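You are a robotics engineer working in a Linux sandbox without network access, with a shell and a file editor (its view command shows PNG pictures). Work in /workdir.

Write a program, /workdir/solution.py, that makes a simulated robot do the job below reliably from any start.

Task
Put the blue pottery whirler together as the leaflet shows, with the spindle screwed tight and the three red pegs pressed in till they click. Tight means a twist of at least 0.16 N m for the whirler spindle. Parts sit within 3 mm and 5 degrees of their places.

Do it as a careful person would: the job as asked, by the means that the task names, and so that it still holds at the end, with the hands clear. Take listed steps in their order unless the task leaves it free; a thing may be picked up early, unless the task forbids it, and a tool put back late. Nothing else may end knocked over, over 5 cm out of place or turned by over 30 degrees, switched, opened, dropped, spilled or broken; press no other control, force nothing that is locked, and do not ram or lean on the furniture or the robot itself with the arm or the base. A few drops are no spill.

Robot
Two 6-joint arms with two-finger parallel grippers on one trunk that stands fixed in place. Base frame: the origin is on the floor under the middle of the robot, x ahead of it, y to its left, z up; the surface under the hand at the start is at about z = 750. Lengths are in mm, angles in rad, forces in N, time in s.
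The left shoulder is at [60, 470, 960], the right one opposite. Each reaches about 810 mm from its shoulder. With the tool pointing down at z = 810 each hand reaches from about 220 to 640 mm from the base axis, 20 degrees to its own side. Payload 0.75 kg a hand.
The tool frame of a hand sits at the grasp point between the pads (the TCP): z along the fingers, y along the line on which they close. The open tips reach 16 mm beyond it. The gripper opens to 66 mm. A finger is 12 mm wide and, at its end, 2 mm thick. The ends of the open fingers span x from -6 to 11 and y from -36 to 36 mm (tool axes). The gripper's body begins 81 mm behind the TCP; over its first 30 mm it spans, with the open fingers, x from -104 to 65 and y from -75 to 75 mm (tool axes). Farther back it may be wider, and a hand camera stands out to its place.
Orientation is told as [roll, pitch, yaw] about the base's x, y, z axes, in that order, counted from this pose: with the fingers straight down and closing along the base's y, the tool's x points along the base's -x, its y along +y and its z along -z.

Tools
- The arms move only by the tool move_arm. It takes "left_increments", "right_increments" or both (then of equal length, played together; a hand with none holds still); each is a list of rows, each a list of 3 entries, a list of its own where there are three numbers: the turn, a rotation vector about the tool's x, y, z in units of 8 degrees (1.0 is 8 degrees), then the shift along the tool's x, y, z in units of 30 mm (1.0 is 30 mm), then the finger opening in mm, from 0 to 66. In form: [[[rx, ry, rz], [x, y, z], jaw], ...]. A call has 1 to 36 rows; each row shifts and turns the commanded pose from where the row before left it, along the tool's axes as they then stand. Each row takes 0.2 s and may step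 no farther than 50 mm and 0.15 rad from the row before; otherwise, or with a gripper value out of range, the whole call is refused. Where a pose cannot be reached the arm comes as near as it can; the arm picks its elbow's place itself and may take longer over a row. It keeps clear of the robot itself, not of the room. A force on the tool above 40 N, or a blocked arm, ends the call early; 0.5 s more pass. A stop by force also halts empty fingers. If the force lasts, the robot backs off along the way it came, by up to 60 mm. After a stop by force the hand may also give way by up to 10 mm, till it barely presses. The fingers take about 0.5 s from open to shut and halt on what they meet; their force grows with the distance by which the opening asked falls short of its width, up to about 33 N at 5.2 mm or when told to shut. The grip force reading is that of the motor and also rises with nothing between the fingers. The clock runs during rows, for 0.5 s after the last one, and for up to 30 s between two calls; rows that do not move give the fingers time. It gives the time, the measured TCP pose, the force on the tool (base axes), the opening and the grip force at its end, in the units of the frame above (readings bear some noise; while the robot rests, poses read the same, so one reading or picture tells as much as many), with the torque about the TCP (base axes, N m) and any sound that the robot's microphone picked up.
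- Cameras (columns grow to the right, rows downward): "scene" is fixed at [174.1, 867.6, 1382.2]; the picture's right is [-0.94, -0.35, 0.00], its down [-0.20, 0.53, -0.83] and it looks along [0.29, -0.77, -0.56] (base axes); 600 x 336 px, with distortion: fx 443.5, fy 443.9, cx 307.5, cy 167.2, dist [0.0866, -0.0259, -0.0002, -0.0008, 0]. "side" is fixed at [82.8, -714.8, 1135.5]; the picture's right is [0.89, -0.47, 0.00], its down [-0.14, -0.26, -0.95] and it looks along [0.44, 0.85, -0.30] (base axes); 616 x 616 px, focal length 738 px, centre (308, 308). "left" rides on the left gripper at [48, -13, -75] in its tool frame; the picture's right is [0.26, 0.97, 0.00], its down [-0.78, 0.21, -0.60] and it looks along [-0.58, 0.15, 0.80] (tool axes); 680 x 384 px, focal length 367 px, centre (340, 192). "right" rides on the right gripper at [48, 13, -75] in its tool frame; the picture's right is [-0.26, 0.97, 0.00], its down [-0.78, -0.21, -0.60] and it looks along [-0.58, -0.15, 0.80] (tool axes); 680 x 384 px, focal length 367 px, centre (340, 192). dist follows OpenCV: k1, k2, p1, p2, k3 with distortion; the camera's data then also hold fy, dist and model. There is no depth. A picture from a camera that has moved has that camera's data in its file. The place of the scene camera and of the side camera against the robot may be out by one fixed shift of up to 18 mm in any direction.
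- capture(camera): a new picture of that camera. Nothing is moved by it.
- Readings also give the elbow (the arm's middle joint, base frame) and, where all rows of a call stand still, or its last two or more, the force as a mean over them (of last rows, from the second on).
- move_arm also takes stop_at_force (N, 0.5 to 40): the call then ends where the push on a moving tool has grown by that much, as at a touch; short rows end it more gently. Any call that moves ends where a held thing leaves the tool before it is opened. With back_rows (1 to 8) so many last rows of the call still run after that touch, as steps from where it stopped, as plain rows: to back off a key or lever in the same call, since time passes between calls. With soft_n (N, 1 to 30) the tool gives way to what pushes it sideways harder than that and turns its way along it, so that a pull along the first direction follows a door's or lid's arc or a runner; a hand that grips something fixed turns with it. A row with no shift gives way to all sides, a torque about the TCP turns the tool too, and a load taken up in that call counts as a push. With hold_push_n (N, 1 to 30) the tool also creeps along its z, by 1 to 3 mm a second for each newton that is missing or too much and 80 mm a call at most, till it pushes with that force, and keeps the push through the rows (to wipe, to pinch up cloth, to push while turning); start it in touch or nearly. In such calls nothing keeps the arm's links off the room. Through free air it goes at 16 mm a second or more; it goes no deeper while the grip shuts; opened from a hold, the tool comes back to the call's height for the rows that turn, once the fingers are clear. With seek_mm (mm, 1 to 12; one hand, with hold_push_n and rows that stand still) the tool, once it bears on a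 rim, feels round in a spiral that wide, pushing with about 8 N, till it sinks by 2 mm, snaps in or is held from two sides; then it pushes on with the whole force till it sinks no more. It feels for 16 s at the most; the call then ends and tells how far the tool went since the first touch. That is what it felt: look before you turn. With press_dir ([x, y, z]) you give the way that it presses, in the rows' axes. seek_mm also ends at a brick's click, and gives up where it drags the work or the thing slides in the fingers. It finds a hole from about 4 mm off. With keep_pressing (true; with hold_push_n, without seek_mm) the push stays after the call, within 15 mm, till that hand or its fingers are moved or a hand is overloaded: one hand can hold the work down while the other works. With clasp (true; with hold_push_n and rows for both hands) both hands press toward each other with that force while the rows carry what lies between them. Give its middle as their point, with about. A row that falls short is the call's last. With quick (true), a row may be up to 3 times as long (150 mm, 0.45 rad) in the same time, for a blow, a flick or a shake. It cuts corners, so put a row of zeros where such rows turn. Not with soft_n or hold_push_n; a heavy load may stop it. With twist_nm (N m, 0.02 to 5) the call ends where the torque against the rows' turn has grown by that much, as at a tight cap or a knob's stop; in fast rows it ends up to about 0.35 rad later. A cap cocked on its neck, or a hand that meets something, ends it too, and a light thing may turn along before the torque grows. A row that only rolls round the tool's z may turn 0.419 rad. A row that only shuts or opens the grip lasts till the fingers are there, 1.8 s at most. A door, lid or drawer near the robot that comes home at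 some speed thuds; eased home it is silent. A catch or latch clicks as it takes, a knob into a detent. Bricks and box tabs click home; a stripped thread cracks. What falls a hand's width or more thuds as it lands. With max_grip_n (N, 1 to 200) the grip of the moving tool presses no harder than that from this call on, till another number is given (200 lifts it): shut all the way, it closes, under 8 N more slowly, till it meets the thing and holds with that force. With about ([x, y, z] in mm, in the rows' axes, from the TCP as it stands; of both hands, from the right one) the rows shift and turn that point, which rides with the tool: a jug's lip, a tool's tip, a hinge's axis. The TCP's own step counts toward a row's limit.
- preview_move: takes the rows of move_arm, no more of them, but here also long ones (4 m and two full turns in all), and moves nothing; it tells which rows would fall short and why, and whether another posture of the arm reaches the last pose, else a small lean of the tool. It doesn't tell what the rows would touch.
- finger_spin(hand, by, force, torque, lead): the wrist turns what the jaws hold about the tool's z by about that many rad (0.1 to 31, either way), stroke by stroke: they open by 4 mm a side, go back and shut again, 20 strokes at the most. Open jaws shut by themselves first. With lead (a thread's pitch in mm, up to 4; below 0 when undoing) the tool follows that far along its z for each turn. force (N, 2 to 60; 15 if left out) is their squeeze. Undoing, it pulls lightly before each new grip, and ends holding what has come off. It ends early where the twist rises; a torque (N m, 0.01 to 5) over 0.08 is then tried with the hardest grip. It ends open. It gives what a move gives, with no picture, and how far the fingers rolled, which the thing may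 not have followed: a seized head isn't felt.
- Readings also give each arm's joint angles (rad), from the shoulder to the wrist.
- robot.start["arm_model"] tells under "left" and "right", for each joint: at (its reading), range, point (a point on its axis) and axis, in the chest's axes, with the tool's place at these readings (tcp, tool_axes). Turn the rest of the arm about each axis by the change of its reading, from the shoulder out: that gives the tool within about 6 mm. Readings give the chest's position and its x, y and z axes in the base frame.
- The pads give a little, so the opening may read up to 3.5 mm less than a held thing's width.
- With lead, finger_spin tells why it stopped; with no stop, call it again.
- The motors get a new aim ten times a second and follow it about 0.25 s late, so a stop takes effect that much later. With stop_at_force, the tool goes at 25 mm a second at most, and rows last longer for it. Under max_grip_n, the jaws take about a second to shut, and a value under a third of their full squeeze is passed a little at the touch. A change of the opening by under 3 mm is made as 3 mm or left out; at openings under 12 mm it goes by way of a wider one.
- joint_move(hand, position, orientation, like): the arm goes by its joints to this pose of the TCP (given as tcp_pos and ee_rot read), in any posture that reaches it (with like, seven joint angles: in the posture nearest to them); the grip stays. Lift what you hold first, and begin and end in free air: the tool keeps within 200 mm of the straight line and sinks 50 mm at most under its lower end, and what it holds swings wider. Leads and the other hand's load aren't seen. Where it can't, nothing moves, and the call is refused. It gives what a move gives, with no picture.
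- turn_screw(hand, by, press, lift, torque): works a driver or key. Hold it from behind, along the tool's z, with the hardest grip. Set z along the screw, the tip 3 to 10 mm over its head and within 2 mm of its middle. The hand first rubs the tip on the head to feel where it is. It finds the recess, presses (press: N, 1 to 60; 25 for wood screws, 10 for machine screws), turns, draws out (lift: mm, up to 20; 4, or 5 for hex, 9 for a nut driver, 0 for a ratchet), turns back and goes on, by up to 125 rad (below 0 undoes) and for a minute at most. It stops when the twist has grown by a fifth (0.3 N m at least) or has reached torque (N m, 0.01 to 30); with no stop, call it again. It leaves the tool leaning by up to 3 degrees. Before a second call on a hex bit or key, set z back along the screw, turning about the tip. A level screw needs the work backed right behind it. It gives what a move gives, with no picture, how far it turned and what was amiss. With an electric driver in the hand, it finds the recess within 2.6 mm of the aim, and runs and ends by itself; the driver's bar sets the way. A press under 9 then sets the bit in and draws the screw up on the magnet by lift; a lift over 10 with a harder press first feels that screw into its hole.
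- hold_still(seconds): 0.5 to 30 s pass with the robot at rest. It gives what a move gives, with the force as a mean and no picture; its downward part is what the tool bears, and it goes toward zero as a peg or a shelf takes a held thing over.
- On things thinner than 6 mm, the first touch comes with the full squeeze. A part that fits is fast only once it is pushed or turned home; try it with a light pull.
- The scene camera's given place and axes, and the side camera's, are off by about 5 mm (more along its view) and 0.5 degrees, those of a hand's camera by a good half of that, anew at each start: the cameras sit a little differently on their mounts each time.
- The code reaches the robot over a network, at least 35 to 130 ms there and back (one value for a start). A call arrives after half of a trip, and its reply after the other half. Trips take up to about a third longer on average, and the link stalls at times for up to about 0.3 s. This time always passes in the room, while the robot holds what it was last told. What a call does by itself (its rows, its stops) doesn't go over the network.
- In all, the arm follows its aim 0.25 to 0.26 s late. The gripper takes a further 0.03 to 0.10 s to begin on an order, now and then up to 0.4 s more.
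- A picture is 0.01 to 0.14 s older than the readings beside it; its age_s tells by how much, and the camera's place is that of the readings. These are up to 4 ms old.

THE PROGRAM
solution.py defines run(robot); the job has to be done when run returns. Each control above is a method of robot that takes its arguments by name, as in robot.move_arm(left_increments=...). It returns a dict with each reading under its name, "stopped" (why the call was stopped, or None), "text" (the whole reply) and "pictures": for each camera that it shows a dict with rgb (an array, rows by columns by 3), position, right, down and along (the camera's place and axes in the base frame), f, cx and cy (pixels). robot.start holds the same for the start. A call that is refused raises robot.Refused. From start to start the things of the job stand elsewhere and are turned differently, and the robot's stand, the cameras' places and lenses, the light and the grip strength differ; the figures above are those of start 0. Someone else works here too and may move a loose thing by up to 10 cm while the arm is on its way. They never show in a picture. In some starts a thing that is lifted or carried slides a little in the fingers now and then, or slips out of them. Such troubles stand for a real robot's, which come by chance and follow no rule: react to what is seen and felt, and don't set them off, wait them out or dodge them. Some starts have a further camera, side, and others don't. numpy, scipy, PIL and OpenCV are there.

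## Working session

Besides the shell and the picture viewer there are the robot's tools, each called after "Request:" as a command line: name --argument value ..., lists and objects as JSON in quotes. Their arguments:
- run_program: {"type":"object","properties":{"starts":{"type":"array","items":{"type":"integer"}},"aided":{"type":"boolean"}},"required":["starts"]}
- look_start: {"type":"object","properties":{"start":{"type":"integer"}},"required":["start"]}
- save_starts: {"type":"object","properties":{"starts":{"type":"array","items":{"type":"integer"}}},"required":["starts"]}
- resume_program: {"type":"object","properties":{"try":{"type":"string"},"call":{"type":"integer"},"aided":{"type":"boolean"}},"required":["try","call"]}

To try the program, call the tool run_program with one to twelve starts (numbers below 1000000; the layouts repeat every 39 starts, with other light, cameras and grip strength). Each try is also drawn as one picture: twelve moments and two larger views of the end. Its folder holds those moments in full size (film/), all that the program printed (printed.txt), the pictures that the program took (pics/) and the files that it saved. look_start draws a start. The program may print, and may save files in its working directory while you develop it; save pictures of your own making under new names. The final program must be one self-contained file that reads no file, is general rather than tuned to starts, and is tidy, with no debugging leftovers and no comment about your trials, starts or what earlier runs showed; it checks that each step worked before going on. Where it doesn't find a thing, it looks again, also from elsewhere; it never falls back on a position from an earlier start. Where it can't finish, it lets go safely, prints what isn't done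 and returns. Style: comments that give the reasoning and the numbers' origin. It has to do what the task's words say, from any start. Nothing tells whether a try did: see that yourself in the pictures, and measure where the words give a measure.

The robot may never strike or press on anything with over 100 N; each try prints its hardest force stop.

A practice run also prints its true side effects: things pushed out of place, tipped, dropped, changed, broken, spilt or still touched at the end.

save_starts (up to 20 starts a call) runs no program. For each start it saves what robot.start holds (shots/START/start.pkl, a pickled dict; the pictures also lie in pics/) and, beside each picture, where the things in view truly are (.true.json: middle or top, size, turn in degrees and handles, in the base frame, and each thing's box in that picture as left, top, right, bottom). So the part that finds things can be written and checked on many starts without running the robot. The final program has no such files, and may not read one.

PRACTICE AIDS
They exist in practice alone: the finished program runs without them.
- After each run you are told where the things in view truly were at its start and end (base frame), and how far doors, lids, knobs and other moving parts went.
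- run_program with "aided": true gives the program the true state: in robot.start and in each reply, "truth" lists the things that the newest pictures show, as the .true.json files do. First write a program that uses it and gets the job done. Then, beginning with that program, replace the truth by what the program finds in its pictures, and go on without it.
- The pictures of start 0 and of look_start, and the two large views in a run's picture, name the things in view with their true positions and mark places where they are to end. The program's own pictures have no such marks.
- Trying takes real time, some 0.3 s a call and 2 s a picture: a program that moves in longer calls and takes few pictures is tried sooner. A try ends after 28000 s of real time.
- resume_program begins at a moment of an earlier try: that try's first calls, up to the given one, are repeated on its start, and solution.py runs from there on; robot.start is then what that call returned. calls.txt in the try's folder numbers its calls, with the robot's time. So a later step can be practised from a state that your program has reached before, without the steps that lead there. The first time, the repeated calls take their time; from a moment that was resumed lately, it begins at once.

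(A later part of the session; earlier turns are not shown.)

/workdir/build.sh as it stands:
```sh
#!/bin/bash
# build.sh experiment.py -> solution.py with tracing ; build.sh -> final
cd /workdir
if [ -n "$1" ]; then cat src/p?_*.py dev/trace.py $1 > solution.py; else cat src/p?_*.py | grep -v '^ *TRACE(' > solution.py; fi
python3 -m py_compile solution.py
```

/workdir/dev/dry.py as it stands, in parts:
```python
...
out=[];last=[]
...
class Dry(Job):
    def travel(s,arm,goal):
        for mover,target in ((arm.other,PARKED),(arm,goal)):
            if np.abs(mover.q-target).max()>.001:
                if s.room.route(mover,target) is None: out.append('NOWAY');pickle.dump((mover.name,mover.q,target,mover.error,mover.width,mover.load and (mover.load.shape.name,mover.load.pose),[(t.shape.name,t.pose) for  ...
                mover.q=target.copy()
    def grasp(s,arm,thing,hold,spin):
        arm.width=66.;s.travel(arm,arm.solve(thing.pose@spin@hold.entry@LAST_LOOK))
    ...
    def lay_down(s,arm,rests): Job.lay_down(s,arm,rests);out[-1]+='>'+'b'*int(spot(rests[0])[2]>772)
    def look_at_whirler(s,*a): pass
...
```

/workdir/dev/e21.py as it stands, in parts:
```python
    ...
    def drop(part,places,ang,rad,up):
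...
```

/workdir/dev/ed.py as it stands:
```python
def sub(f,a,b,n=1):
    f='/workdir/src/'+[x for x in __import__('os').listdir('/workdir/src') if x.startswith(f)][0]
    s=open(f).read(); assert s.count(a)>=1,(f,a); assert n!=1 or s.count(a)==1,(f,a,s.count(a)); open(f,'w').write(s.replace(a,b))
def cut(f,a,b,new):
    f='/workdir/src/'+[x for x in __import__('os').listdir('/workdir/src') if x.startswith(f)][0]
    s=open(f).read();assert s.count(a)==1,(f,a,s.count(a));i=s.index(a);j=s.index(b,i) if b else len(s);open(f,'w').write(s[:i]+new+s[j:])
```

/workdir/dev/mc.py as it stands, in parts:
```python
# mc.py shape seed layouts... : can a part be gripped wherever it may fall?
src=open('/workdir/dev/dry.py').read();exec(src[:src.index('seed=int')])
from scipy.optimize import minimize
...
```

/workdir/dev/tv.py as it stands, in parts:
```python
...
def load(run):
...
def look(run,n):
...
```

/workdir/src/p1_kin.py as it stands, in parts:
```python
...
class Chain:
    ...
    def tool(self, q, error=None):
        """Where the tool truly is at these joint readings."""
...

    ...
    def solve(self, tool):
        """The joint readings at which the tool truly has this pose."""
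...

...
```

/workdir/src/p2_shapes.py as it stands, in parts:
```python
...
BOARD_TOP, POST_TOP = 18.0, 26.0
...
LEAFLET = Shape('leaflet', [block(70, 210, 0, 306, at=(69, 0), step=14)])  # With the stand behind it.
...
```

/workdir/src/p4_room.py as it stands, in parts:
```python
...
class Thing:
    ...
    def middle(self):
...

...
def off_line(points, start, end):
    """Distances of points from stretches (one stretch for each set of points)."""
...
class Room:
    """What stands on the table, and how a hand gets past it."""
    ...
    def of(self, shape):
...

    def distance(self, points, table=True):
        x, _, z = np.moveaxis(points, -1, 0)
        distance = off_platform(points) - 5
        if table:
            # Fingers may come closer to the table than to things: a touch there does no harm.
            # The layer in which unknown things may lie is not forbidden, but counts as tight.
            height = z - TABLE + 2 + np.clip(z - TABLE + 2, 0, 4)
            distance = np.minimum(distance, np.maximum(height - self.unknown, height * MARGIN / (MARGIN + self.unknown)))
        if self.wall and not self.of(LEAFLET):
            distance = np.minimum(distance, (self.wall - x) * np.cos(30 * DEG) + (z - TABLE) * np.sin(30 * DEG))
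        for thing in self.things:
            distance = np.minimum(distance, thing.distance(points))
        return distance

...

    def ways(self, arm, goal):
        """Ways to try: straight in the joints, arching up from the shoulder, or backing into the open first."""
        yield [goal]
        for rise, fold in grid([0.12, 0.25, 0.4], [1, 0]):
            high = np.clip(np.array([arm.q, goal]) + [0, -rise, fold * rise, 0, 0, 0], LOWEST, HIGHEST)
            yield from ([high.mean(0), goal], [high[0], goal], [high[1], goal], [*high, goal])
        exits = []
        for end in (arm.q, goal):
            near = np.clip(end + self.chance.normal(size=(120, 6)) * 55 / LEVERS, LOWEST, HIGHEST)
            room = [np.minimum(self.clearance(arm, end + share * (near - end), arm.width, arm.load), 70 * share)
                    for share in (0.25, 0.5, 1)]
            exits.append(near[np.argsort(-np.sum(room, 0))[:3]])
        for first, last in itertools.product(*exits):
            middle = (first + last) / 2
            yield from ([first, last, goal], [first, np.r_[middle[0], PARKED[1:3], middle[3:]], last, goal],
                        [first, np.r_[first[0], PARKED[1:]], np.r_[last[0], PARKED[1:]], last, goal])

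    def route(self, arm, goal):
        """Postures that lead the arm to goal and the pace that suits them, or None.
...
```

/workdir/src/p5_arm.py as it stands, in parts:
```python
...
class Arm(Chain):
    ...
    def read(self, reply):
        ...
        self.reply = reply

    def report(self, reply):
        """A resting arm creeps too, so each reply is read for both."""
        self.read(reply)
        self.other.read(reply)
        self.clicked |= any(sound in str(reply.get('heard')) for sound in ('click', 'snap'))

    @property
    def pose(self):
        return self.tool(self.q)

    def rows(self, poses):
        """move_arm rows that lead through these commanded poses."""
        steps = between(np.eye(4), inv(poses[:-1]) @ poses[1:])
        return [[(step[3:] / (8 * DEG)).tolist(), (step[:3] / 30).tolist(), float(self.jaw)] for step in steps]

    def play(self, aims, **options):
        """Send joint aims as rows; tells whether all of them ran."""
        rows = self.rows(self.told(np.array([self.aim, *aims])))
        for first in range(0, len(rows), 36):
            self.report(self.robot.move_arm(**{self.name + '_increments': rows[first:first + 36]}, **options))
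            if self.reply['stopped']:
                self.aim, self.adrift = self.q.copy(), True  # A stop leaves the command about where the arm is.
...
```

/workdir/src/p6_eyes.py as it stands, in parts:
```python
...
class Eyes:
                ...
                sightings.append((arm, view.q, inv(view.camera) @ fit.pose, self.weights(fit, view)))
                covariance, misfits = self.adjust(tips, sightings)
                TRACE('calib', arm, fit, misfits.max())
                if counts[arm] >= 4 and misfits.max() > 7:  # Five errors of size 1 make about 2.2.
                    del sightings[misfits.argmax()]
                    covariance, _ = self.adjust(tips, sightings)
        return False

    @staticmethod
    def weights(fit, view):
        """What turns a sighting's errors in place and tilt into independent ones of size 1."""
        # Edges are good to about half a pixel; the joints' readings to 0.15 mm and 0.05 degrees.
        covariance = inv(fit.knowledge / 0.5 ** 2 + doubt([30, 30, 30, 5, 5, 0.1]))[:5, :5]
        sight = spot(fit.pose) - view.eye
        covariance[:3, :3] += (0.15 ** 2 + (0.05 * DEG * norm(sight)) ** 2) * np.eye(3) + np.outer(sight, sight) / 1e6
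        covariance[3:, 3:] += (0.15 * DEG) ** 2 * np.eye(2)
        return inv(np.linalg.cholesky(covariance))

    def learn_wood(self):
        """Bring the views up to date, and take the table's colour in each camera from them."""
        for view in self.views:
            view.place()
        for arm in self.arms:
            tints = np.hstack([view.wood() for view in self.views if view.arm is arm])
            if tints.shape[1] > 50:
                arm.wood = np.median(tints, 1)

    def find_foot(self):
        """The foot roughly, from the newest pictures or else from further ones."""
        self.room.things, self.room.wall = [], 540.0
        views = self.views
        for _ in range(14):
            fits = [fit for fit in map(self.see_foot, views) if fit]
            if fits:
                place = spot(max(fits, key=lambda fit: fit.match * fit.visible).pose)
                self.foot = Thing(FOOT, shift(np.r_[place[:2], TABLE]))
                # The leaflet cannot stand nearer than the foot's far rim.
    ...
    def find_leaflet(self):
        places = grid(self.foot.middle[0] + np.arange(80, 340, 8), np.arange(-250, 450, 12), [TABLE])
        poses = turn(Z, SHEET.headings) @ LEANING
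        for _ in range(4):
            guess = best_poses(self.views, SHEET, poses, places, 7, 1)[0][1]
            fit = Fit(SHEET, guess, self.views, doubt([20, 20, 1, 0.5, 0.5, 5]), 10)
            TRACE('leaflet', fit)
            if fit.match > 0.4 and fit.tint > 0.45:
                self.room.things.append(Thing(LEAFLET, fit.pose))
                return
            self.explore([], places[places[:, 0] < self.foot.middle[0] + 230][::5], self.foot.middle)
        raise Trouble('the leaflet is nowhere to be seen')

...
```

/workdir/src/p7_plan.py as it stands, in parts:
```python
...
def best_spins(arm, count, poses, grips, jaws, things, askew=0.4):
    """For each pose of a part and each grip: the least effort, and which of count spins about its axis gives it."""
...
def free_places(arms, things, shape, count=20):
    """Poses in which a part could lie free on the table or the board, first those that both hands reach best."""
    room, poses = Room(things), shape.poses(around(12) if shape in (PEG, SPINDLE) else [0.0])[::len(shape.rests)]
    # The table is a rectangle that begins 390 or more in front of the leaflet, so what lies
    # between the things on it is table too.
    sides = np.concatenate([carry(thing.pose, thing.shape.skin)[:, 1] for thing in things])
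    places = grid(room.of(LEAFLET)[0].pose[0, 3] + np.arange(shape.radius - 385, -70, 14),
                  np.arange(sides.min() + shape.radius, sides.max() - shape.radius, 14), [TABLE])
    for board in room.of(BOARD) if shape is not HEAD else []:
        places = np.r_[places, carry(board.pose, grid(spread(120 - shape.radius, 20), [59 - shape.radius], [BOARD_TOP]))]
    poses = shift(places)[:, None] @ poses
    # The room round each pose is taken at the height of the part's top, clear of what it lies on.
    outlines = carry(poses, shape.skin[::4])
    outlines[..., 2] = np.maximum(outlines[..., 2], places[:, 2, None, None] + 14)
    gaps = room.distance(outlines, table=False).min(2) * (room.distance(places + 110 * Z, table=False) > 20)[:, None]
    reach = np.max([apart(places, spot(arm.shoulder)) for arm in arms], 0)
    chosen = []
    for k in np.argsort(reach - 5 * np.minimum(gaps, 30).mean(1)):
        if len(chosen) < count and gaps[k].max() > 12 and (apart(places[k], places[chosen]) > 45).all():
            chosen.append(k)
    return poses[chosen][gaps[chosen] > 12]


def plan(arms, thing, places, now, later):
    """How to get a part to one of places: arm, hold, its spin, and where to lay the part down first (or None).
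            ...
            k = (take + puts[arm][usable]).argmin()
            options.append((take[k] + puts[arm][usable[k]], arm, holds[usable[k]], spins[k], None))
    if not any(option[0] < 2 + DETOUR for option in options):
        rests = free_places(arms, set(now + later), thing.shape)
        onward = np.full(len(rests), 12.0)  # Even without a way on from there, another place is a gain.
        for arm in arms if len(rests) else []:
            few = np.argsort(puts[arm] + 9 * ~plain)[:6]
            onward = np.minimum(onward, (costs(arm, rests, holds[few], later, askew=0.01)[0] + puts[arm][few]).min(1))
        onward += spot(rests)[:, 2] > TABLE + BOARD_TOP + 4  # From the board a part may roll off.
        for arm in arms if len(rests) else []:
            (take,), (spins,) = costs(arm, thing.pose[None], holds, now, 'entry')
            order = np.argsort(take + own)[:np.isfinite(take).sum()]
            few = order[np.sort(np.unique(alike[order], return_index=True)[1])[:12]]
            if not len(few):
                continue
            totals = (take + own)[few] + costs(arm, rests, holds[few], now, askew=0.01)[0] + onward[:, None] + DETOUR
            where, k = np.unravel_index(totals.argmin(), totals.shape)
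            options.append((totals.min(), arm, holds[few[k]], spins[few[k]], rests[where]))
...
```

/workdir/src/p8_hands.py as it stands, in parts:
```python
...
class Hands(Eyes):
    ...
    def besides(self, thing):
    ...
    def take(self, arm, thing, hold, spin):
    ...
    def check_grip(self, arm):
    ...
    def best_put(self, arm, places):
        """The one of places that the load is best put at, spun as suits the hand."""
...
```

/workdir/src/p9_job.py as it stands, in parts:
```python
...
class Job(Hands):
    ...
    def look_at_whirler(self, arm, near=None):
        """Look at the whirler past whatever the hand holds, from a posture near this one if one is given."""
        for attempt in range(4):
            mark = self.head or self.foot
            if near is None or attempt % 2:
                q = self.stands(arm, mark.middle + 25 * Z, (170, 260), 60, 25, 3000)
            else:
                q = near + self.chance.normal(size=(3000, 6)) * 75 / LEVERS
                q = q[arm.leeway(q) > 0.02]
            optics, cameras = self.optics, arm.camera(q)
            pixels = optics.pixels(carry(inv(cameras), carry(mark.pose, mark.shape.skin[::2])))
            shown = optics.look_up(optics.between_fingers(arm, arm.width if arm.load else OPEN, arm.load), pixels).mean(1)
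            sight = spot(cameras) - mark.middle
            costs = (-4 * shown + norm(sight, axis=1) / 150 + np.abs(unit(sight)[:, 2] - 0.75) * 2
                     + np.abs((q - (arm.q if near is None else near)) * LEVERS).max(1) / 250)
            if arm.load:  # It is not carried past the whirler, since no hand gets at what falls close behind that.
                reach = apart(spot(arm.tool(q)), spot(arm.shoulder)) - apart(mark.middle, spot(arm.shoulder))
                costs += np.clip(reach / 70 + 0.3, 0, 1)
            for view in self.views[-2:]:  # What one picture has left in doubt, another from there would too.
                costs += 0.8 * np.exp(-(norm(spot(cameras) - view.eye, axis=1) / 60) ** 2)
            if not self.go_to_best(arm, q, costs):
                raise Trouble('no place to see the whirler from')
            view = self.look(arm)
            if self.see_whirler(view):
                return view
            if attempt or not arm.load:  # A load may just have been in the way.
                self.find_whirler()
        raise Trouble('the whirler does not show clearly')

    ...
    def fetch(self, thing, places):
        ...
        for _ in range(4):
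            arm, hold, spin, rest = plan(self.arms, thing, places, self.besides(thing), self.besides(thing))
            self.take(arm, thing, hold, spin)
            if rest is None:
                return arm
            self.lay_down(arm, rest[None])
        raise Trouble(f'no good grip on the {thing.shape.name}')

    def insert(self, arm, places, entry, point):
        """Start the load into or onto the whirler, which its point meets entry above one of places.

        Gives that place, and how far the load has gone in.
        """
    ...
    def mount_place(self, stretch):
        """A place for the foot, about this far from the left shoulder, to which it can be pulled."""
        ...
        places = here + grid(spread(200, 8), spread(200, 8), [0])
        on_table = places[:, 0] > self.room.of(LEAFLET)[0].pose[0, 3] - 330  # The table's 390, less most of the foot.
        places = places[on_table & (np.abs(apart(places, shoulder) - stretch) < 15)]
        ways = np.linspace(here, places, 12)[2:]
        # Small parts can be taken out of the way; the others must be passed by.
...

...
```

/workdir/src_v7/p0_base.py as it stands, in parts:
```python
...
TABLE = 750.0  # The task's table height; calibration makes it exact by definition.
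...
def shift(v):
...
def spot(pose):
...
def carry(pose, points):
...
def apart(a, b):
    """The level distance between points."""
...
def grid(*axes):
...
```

```bash
cd /workdir && rm -rf src_v8 && cp -r src src_v8 && cat > /tmp/t1.py <<'EOF'
exec(open('dev/ed.py').read())
sub('p4',"""    def distance(self, points, table=True):
        x, _, z = np.moveaxis(points, -1, 0)
""","""    @property
    def front(self):
        \"\"\"The table is a rectangle that begins at this x or before it: 390 in front of the leaflet.\"\"\"
        return self.of(LEAFLET)[0].pose[0, 3] - 390

    def distance(self, points, table=True):
        x, _, z = np.moveaxis(points, -1, 0)
""")
sub('p4',"""    def ways(self, arm, goal):
        \"\"\"Ways to try: straight in the joints, arching up from the shoulder, or backing into the open first.\"\"\"
        yield [goal]
""","""    @staticmethod
    def low_ways(arm, goal):
        \"\"\"Ways on which the load goes straight over the table, lowest first: should it slip, it stays there.\"\"\"
        shares = np.linspace(0, 1, 8)
        q = np.linspace(arm.q, goal, len(shares))
        tools = arm.tool(q)
        middles = carry(tools @ arm.load.pose, arm.load.shape.middle[None])[:, 0]
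        straight = np.linspace(middles[0], middles[-1], len(shares))
        for rise in range(0, 260, 20):
            lifts = np.minimum(rise * np.minimum(4 * np.minimum(shares, 1 - shares), 1),
                               straight[:, 2].max() + rise / 2 - straight[:, 2])
            way = arm.solve(shift(straight + np.outer(lifts, Z) - middles) @ tools)
            if np.abs(way - q).max() < 0.8:  # Else the wrist would flip.
                yield list(way[1:])

    def ways(self, arm, goal):
        \"\"\"Ways to try: straight in the joints, arching up from the shoulder, or backing into the open first.\"\"\"
        if arm.load:
            yield from self.low_ways(arm, goal)
        yield [goal]
""")
sub('p7',"""    # The table is a rectangle that begins 390 or more in front of the leaflet, so what lies
    # between the things on it is table too.
""","""    # What lies between the things on the table is table too.
""")
sub('p7',"""    places = grid(room.of(LEAFLET)[0].pose[0, 3] + np.arange(shape.radius - 385, -70, 14),
""","""    places = grid(room.front + np.arange(shape.radius + 5, 320, 14),
""")
sub('p7',"""        onward += spot(rests)[:, 2] > TABLE + BOARD_TOP + 4  # From the board a part may roll off.
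""","""        # From the board, or near the table's edge, a part may roll off.
        onward += spot(rests)[:, 2] > TABLE + BOARD_TOP + 4
        onward += np.maximum(Room(now).front + 70 - spot(rests)[:, 0], 0) / 60
""")
sub('p9',"""        on_table = places[:, 0] > self.room.of(LEAFLET)[0].pose[0, 3] - 330  # The table's 390, less most of the foot.
        places = places[on_table & (np.abs(apart(places, shoulder) - stretch) < 15)]
""","""        places = places[(places[:, 0] > self.room.front + 60) & (np.abs(apart(places, shoulder) - stretch) < 15)]
""")
sub('p9',"""            if arm.load:  # It is not carried past the whirler, since no hand gets at what falls close behind that.
                reach = apart(spot(arm.tool(q)), spot(arm.shoulder)) - apart(mark.middle, spot(arm.shoulder))
                costs += np.clip(reach / 70 + 0.3, 0, 1)
""","""            if arm.load:  # No hand gets at what falls close behind the whirler, or off the table.
                held = spot(arm.tool(q))
                reach = apart(held, spot(arm.shoulder)) - apart(mark.middle, spot(arm.shoulder))
                costs += np.clip(reach / 70 + 0.3, 0, 1) + np.maximum(self.room.front + 110 - held[:, 0], 0) / 40
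""")
sub('p9',"""            arm, hold, spin, rest = plan(self.arms, thing, places, self.besides(thing), self.besides(thing))
            self.take(arm, thing, hold, spin)
            if rest is None:
                return arm
            self.lay_down(arm, rest[None])
""","""            arm, hold, spin, rest = plan(self.arms, thing, places, self.besides(thing), self.besides(thing))
            if rest is None:
                # The hand looks at the whirler from about where it will work, while it has nothing to drop.
                costs, spins = best_spins(arm, 72, places, [hold.tool], [hold.jaw], self.besides(thing))
                tools = places @ spins[:, 0] @ hold.tool
                self.look_at_whirler(arm, arm.solve(shift(60 * Z) @ tools[costs.argmin()]))
            self.take(arm, thing, hold, spin)
            if rest is None:
                return arm
            self.lay_down(arm, rest[None])
""")
sub('p9',"""        for _ in range(4):
            place = self.best_put(arm, places())
            view = self.look_at_whirler(arm, arm.solve(shift((entry + 40) * Z) @ place @ inv(arm.load.pose)))
            self.check_grip(arm)
""","""        for attempt in range(4):
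            view = self.look_at_whirler(arm, arm.q) if attempt else self.look(arm)
            self.check_grip(arm)
""")
EOF
python3 /tmp/t1.py && python3 - <<'EOF'
s=open('/workdir/dev/dry.py').read()
s=s.replace("""                mover.q=target.copy()
""","""                elif mover.load:
                    way,pace=s.room.route(mover,target);Q=np.concatenate([np.linspace(a,b,12) for a,b in zip([mover.q]+way,way)])
                    P=carry(mover.tool(Q)@mover.load.pose,mover.load.shape.middle[None])[:,0];F=P*[1,1,0]
                    out[-1]+=f"<{off_line(F[None],F[:1],F[-1:]+1e-6).max():.0f},{P[:,2].max()-max(P[0,2],P[-1,2]):.0f}{'' if len(way)==7 else 'J'}{'s'*(pace<20)}>"
                mover.q=target.copy()
""")
open('/workdir/dev/dry.py','w').write(s)
EOF
./build.sh && python3 dev/unused.py; head -8 dev/tv.py; export OMP_NUM_THREADS=1; (timeout 560 python3 dev/dry.py 1 2 13 18 27 33 5 6 7 8 > /tmp/d1.txt 2>&1 &  timeout 560 python3 dev/dry.py 1 34 35 38 1 9 10 11 12 > /tmp/d2.txt 2>&1; wait); cat /tmp/d1.txt /tmp/d2.txt
```

```text
attr set()
long []
2422 129367
# offline helpers: load library, posed views of run 004
import glob,pickle,time,json,sys
exec(''.join(open(f).read() for f in sorted(glob.glob('/workdir/src/p?_*.py'))))
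np.set_printoptions(precision=2,suppress=True,linewidth=220)
class Fake(Chain):
    width=66.;load=None
    def __init__(s,n): Chain.__init__(s,n);s.name=n
def draw(view,items,scale=1):
2 70s [0] spL2.6<2,10> waL1.0<1,20> baL1.9<0,6> waR2.2<1,20> peR5.0(w42j54)<0,10>> peR7.4<2,80>> peL4.3<0,0>> heL0.0<1,30> peL1.9<2,60> peL2.0<174,182J> peL1.8<48,142J>
13 52s [0] spL2.3<1,10> waL0.8<0,20> baL1.4<0,20> waR1.8<0,20> peR6.7(w42j54)<1,10>> peL6.8(w42j54)<0,0>> heL0.0<1,19> peR1.9<2,30> peL4.1(w16j44)<72,54J> peL1.9<21,128J>
18 45s [0] spR2.6<4,10> waL1.5<0,6> baR1.8<0,20> waR1.8<1,6> peL5.6(w42j54)<1,121>> heL0.0<1,19> peR4.0(w16j44)<1,11> peL3.2(w16j37)<114,89J> peL1.9<170,205J>
27 65s [0] spR6.2<1,10>> spL2.3<6,10> waL0.4<1,20> baL0.6<1,20> waL1.2<0,6> peL5.2<146,299J>> peL4.4<0,0>> heL0.0<1,19> peL3.0<22,94J> peL1.8<89,54J> peL1.9<192,339J>
33 42s [0] spR2.3<1,10> waL1.2<1,20> baR1.8<1,20> waR1.9<1,6> peL6.0<2,120>> heL0.0<1,19> peL2.0<8,110> peL3.1<8,5J> peL1.8<61,60J>
5 72s [0] spL4.0(w16j39)<17,131J> waR0.8<0,6> baR0.8<1,20> waR0.8<1,20> peL4.4<0,0>> peL8.6(w16j37)<0,10>> heL0.0<1,30> peR6.2(w16j44)<2,11> peL1.9<25,118J> peL1.8<141,169J>
6 59s foL0.1 [34] spR2.3<5,10> waL0.9<1,20> baR1.2<1,20> waR1.2<0,6> peL4.9<1,30>> peR5.2<0,0>> heL0.0<1,19> peL1.9<150,137J> peL2.4<4,80> peL1.9<108,91J>
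7 52s [0] spL2.9(w16j32)<0,10> waL1.0<1,20> baL1.8<1,20> waR2.0<0,6> peL5.2<1,80>> peR6.5(w42j54)<0,0>> heL0.0<1,19> peR2.0<47,53J> peR2.1<53,62J> peL1.8<0,30>
8 40s foL0.4 [69] spR4.0<1,10> waR2.4<1,20> baR2.4<1,20> waR2.4<1,6> peL4.3<0,0>> heL0.1<0,1> peR3.1<3,11> peR2.5<1,40> peL1.8<24,132J>
34 42s [0] spL3.9<0,10> waL0.7<1,20> baL1.0<0,6> waL1.7<0,6> heL0.0<1,19> peL2.7<4,50> peL2.6<15,8Js> peL2.7<8,30>
35 71s [0] spR3.5<1,10> waR1.9<1,20> baR1.9<1,6> waR1.9<1,6> peL6.2(w42j54)<1,60>> peL4.3<0,0>> peL7.1(w16j37)<2,110>> heL0.0<1,19> peR1.9<86,234J> peL1.8<25,130J> peL1.9<2,40s>
38 88s peR4.4<0,0>> foL0.8 [134] spR20.0(w35j61)<2,20>> spR7.2<0,0>> spR2.4<1,10> waR0.4<1,20> baR0.4<1,20> waR0.4<1,20> peR5.0<0,0>> peR4.6<0,0>> heL0.0<0,1> peR2.1<163,99J> peR1.9<2,40> peL2.0<1,11>
1 72s peL4.3<0,0>> foL1.9 [140] spR1.7<2,10> waR0.8<1,20> baR0.8<1,20> waR0.8<1,20> peR5.9(w42j54)<0,0>> heL0.1<1,30> peR1.8<1,30> peR1.9<71,46J> peL1.8<2,50>
9 69s foL0.1 [36] spR7.9(w35j54)<2,71> waR0.6<1,20> baR0.6<1,20> waR0.7<1,20> peR5.5<3,90>> heL0.0<1,30> peR3.0<1,11> peR5.1(w16j44)<5,60> peL1.9<109,86J>
10 68s [0] spR3.0(w16j32)<0,10> waL1.3<1,6> baR1.9<1,20> waR1.9<1,20> peL6.0<17,161J>> peL7.5(w16j37)<2,90>> peR4.7<0,0>> heL0.0<0,1> peR1.8<49,58J> peL2.2<114,86J> peL1.8<36,139J>
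11 45s [0] spR3.4<1,10> waL1.0<1,20> baR1.9<1,20> waR1.9<0,20> peL5.6<45,171J>> heL0.0<1,19> peR2.0<1,40> peR3.1<1,11> peL1.8<24,8J>
12 55s [0] spR5.0(w35j47)<1,11> waL1.0<1,20> baL1.8<1,20> waR2.0<1,20> peR5.0<0,0>> heL0.0<1,19> peR2.2<2,11> peR1.8<2,11> peL2.3<33,135J>
```

```bash
cd /workdir && sed -e "s|^                    out\[-1\]+=f\"<|                    pickle.dump((mover.name,mover.q,target,mover.error,mover.width,(mover.load.shape.name,mover.load.pose),[(t.shape.name,t.pose) for t in s.room.things]),open(f'/tmp/carry/{seed}_{i}_{len(out)}.pkl','wb'));out[-1]+=f\"<|" dev/dry.py > dev/dry2.py && mkdir -p /tmp/carry && export OMP_NUM_THREADS=1; (timeout 560 python3 dev/dry2.py 1 2 13 18 27 33 5 6 7 8 > /tmp/d1.txt 2>&1 &  timeout 560 python3 dev/dry2.py 1 34 35 38 1 9 10 11 12 > /tmp/d2.txt 2>&1; wait); ls /tmp/carry | wc -l
```

```text
169
```

```bash
cd /workdir && ls && wc -l src/* && cat build.sh && ls runs | tail -5
```

```text
__pycache__
build.sh
dev
pics
runs
shots
solution.py
src
src_v1
src_v2
src_v3
src_v3b
src_v4
src_v5
src_v6
src_v7
src_v8
start0
   136 src/p0_base.py
    83 src/p1_kin.py
   243 src/p2_shapes.py
   294 src/p3_vision.py
   167 src/p4_room.py
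   141 src/p5_arm.py
   400 src/p6_eyes.py
   171 src/p7_plan.py
   214 src/p8_hands.py
   606 src/p9_job.py
  2455 total
#!/bin/bash
# build.sh experiment.py -> solution.py with tracing ; build.sh -> final
cd /workdir
if [ -n "$1" ]; then cat src/p?_*.py dev/trace.py $1 > solution.py; else cat src/p?_*.py | grep -v '^ *TRACE(' > solution.py; fi
python3 -m py_compile solution.py
052_start233
058_start318
058_start345
058_start353
058_start367
```

```bash
cd /workdir && cat src/p7*
```

```text
# ------------------------------------------------------------ planning grips

class Hold:
    """One way to pinch a part, given in the part's frame; it may be spun about the part's axis.

    The pinched point is at height on that axis, and the tool is tilted about the
    line of the pinch. thickness lies between the pads, each finger stays gap off
    it on the way there, and the tips reach depth beyond that point, which lies aside
    from the pads' middle. Where room is short, the hand comes in off centre (slide)
    or across (skew), and the closing fingers bring the part round.
    """

    def __init__(self, thickness, gap, depth, height, tilt, slide=0.0, skew=0.0, cost=0.0, lengthwise=0, aside=0.0):
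        self.thickness, self.pad = thickness, np.array([PAD_X + aside, 0, FINGERTIP - depth])
        self.jaw = thickness + 2 * gap + 0.4 * abs(skew)
        self.cost = cost + 0.25 * abs(slide) + 0.05 * abs(skew)
        pinch = turn(X, np.pi / 2 * lengthwise) @ FINGERS_DOWN @ turn(Y, tilt * DEG) @ shift(-self.pad)
        self.tool = shift(height * Z) @ pinch
        self.entry = shift(height * Z) @ turn(X, skew * DEG) @ shift(slide * Y) @ pinch

    def suits(self, shape):
        """Whether the fingers miss the rest of the part, on the way in and when shut."""
        way = self.entry @ shift(np.outer([0, -8, -16, -24], Z))
        fingers = [carry(way[:, None], both_fingers(FINGER, self.jaw)),
                   carry(self.tool, both_fingers(FINGER, self.thickness + 4))]
        return min(shape.distance(points).min() for points in fingers) > 0.9


def both_ways(*sizes):
    return np.unique(np.r_[sizes, np.negative(sizes)])


def pin_holds(thickness, gap, depth, heights, cost=0.0, blind=0.0):
    """Spindle and pegs lie flat and end upright, so a tool tilted by about 45 degrees to their
    axis is equally far from the vertical at both ends of the way. Larger tilts serve to
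    lay them down elsewhere. blind is the cost of those at which the camera hangs too low to see the foot."""
    plain = grid(heights, both_ways(42, 46, 50, 55, 60, 66, 78, 90, 104, 118, 132), [0], [0])
    tilts = both_ways(46, 60, 75, 90, 105, 120, 134)
    awkward = np.r_[grid(heights, tilts, both_ways(gap - 2), [0]), grid(heights[:1], tilts, [0], both_ways(18, 36))]
    return [Hold(thickness, gap, depth, height, tilt, slide, skew,
                 cost + 0.02 * abs(height - heights[0]) + blind * (50 < tilt < 70))
            for height, tilt, slide, skew in np.r_[plain, awkward]]


def ring_holds(height):
    """On its post a ring is pinched deep; on the table there is room for the very tips only.

    The camera looks 37 degrees off the tool's axis, and places a ring best from straight above.
    """
    return [Hold(38, 7, depth, height, tilt, cost=cost + 0.8 * np.sin((tilt + 37) * DEG) ** 2)
            for depth, cost in ((height + 1.5, 0), (1.7, 1)) for tilt in both_ways(0, 8, 16, 24, 32, 40, 46)]


HOLDS = {
    # The spindle is held by its shaft or across the corners of its hexagon.
    SPINDLE: [hold for hold in pin_holds(16, 8, 4.5, [4, 14, 24], blind=0.6) + pin_holds(34.6, 6, 5, [-20], 1.0)
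              if hold.suits(SPINDLE)],
    PEG: pin_holds(16, 7, 3.2, [5, 11]) + [Hold(42, 6, 3.5, 0, 0, cost=0.5, lengthwise=way) for way in (-1, 1)],
    WASHER: ring_holds(3.5),
    BALL_RING: ring_holds(4.0),
    # The spokes leave room for 8 mm of fingertip beside the hub. Of a well tilted one, only the corner fits in.
    HEAD: [Hold(42, 10, 7.5, HEAD_TOP, tilt) for tilt in both_ways(0, 4, 8)]
    + [Hold(42, 10, 6, HEAD_TOP, tilt, cost=1.5) for tilt in both_ways(15, 22, 28)]
    + [Hold(42, 10, 4.3, HEAD_TOP, tilt, cost=3, aside=-tilt / 20) for tilt in both_ways(36, 43, 50)],
    FOOT: [Hold(48, 8, 4, 37, tilt) for tilt in both_ways(0, 10, 20, 30, 40, 50)],
}
LAST_LOOK = shift([14, 0, -70])  # From here, in the frame of a grip, the part shows whole.
DETOUR = 2.5  # The cost of laying a part down and taking it anew, on the scale of effort.


def effort(arm, tools, jaws, things, askew=0.4):
    """How awkward tool poses are (inf: impossible), with the ways back along the tool and straight up."""
    costs = np.full(tools.shape[:-2], np.inf)
    # Fingers that close askew to the table would scrape it with one tip.
    chosen = (tools[..., 2, 2] < -0.3) & (np.abs(tools[..., 2, 1]) < askew)
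    tools, jaws = tools[chosen], np.broadcast_to(jaws, chosen.shape)[chosen]
    if len(tools):
        q = arm.solve(np.array([tools, tools @ shift(-20 * Z), shift(55 * Z) @ tools, tools @ LAST_LOOK]))
        leeway, room = arm.leeway(q).min(0), Room(things)
        least = np.where((leeway > 0) & (np.abs(q - q[0]).max((0, 2)) < 0.7), 7.0, 0.0)
        for postures, opening, reserve in zip(q, (jaws, jaws, jaws, np.full(len(jaws), OPEN)), (0, 0, 3, 3)):
            good = least > 0.6
            if good.any():
                least[good] = np.minimum(least[good], room.clearance(arm, postures[good], opening[good]) - reserve)
        # Hand and things are placed to about 2 mm each, so less than 4 of room is a gamble.
        cost = 0.12 * (7 - least) + 0.45 * np.maximum(4 - least, 0)
        # A nearly stretched arm lands millimetres off its aims.
        cost += 3 * np.maximum(0.25 - leeway, 0) + 12 * np.maximum(LOWEST[2] + 0.1 - q[:2, :, 2].min(0), 0)
        cost += 3 * np.abs(tools[:, 2, 1]) + 0.15 * np.abs(q[0, :, 3]) + 1.3 * (np.pi - lean(tools)) ** 2
        for shunned in arm.shunned:
            cost += 1.5 * np.exp(-((between(shunned, tools) / np.repeat([10, 0.3], 3)) ** 2).sum(1))
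        costs[chosen] = np.where(least > 0.6, cost, np.inf)
    return costs


def best_spins(arm, count, poses, grips, jaws, things, askew=0.4):
    """For each pose of a part and each grip: the least effort, and which of count spins about its axis gives it."""
    spins = turn(Z, around(count))
    costs = effort(arm, poses[:, None, None] @ spins @ np.array(grips)[:, None], np.array(jaws)[:, None], things, askew)
    return costs.min(2), spins[costs.argmin(2)]


def free_places(arms, things, shape, count=20):
    """Poses in which a part could lie free on the table or the board, first those that both hands reach best."""
    room, poses = Room(things), shape.poses(around(12) if shape in (PEG, SPINDLE) else [0.0])[::len(shape.rests)]
    # What lies between the things on the table is table too.
    sides = np.concatenate([carry(thing.pose, thing.shape.skin)[:, 1] for thing in things])
    places = grid(room.front + np.arange(shape.radius + 5, 320, 14),
                  np.arange(sides.min() + shape.radius, sides.max() - shape.radius, 14), [TABLE])
    for board in room.of(BOARD) if shape is not HEAD else []:
        places = np.r_[places, carry(board.pose, grid(spread(120 - shape.radius, 20), [59 - shape.radius], [BOARD_TOP]))]
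    poses = shift(places)[:, None] @ poses
    # The room round each pose is taken at the height of the part's top, clear of what it lies on.
    outlines = carry(poses, shape.skin[::4])
    outlines[..., 2] = np.maximum(outlines[..., 2], places[:, 2, None, None] + 14)
    gaps = room.distance(outlines, table=False).min(2) * (room.distance(places + 110 * Z, table=False) > 20)[:, None]
    reach = np.max([apart(places, spot(arm.shoulder)) for arm in arms], 0)
    chosen = []
    for k in np.argsort(reach - 5 * np.minimum(gaps, 30).mean(1)):
        if len(chosen) < count and gaps[k].max() > 12 and (apart(places[k], places[chosen]) > 45).all():
            chosen.append(k)
    return poses[chosen][gaps[chosen] > 12]


def plan(arms, thing, places, now, later):
    """How to get a part to one of places: arm, hold, its spin, and where to lay the part down first (or None).

    now are the things round it at present, later those when its turn comes.
    """
    def costs(arm, poses, holds, things, grip='tool', askew=0.4):
        grips, jaws = zip(*[(getattr(hold, grip), hold.jaw) for hold in holds])
        return best_spins(arm, 6 if thing.shape is HEAD else 72, poses, grips, jaws, things, askew)

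    holds, options = np.array(HOLDS[thing.shape]), []
    own = np.array([hold.cost for hold in holds])
    plain = np.array([np.array_equal(hold.tool, hold.entry) for hold in holds])
    # Holds that differ only in how the hand comes in are alike at the place.
    _, first, alike = np.unique([hold.tool.round(3) for hold in holds], True, True, axis=0)
    alike = alike.ravel()
    puts = {arm: costs(arm, places, holds[first], later)[0].min(0)[alike] + own for arm in arms}
    for arm in arms:
        usable = np.flatnonzero(np.isfinite(puts[arm]))
        if len(usable):
            (take,), (spins,) = costs(arm, thing.pose[None], holds[usable], later, 'entry')
            k = (take + puts[arm][usable]).argmin()
            options.append((take[k] + puts[arm][usable[k]], arm, holds[usable[k]], spins[k], None))
    if not any(option[0] < 2 + DETOUR for option in options):
        rests = free_places(arms, set(now + later), thing.shape)
        onward = np.full(len(rests), 12.0)  # Even without a way on from there, another place is a gain.
        for arm in arms if len(rests) else []:
            few = np.argsort(puts[arm] + 9 * ~plain)[:6]
            onward = np.minimum(onward, (costs(arm, rests, holds[few], later, askew=0.01)[0] + puts[arm][few]).min(1))
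        # From the board, or near the table's edge, a part may roll off.
        onward += spot(rests)[:, 2] > TABLE + BOARD_TOP + 4
        onward += np.maximum(Room(now).front + 70 - spot(rests)[:, 0], 0) / 60
        for arm in arms if len(rests) else []:
            (take,), (spins,) = costs(arm, thing.pose[None], holds, now, 'entry')
            order = np.argsort(take + own)[:np.isfinite(take).sum()]
            few = order[np.sort(np.unique(alike[order], return_index=True)[1])[:12]]
            if not len(few):
                continue
            totals = (take + own)[few] + costs(arm, rests, holds[few], now, askew=0.01)[0] + onward[:, None] + DETOUR
            where, k = np.unravel_index(totals.argmin(), totals.shape)
            options.append((totals.min(), arm, holds[few[k]], spins[few[k]], rests[where]))
    total, *best = min(options, key=lambda option: option[0], default=[np.inf])
    TRACE('plan', thing, total, *best)
    if np.isinf(total):
        raise Hemmed(thing, 'cannot be gripped as it seems to lie')
    return best
```

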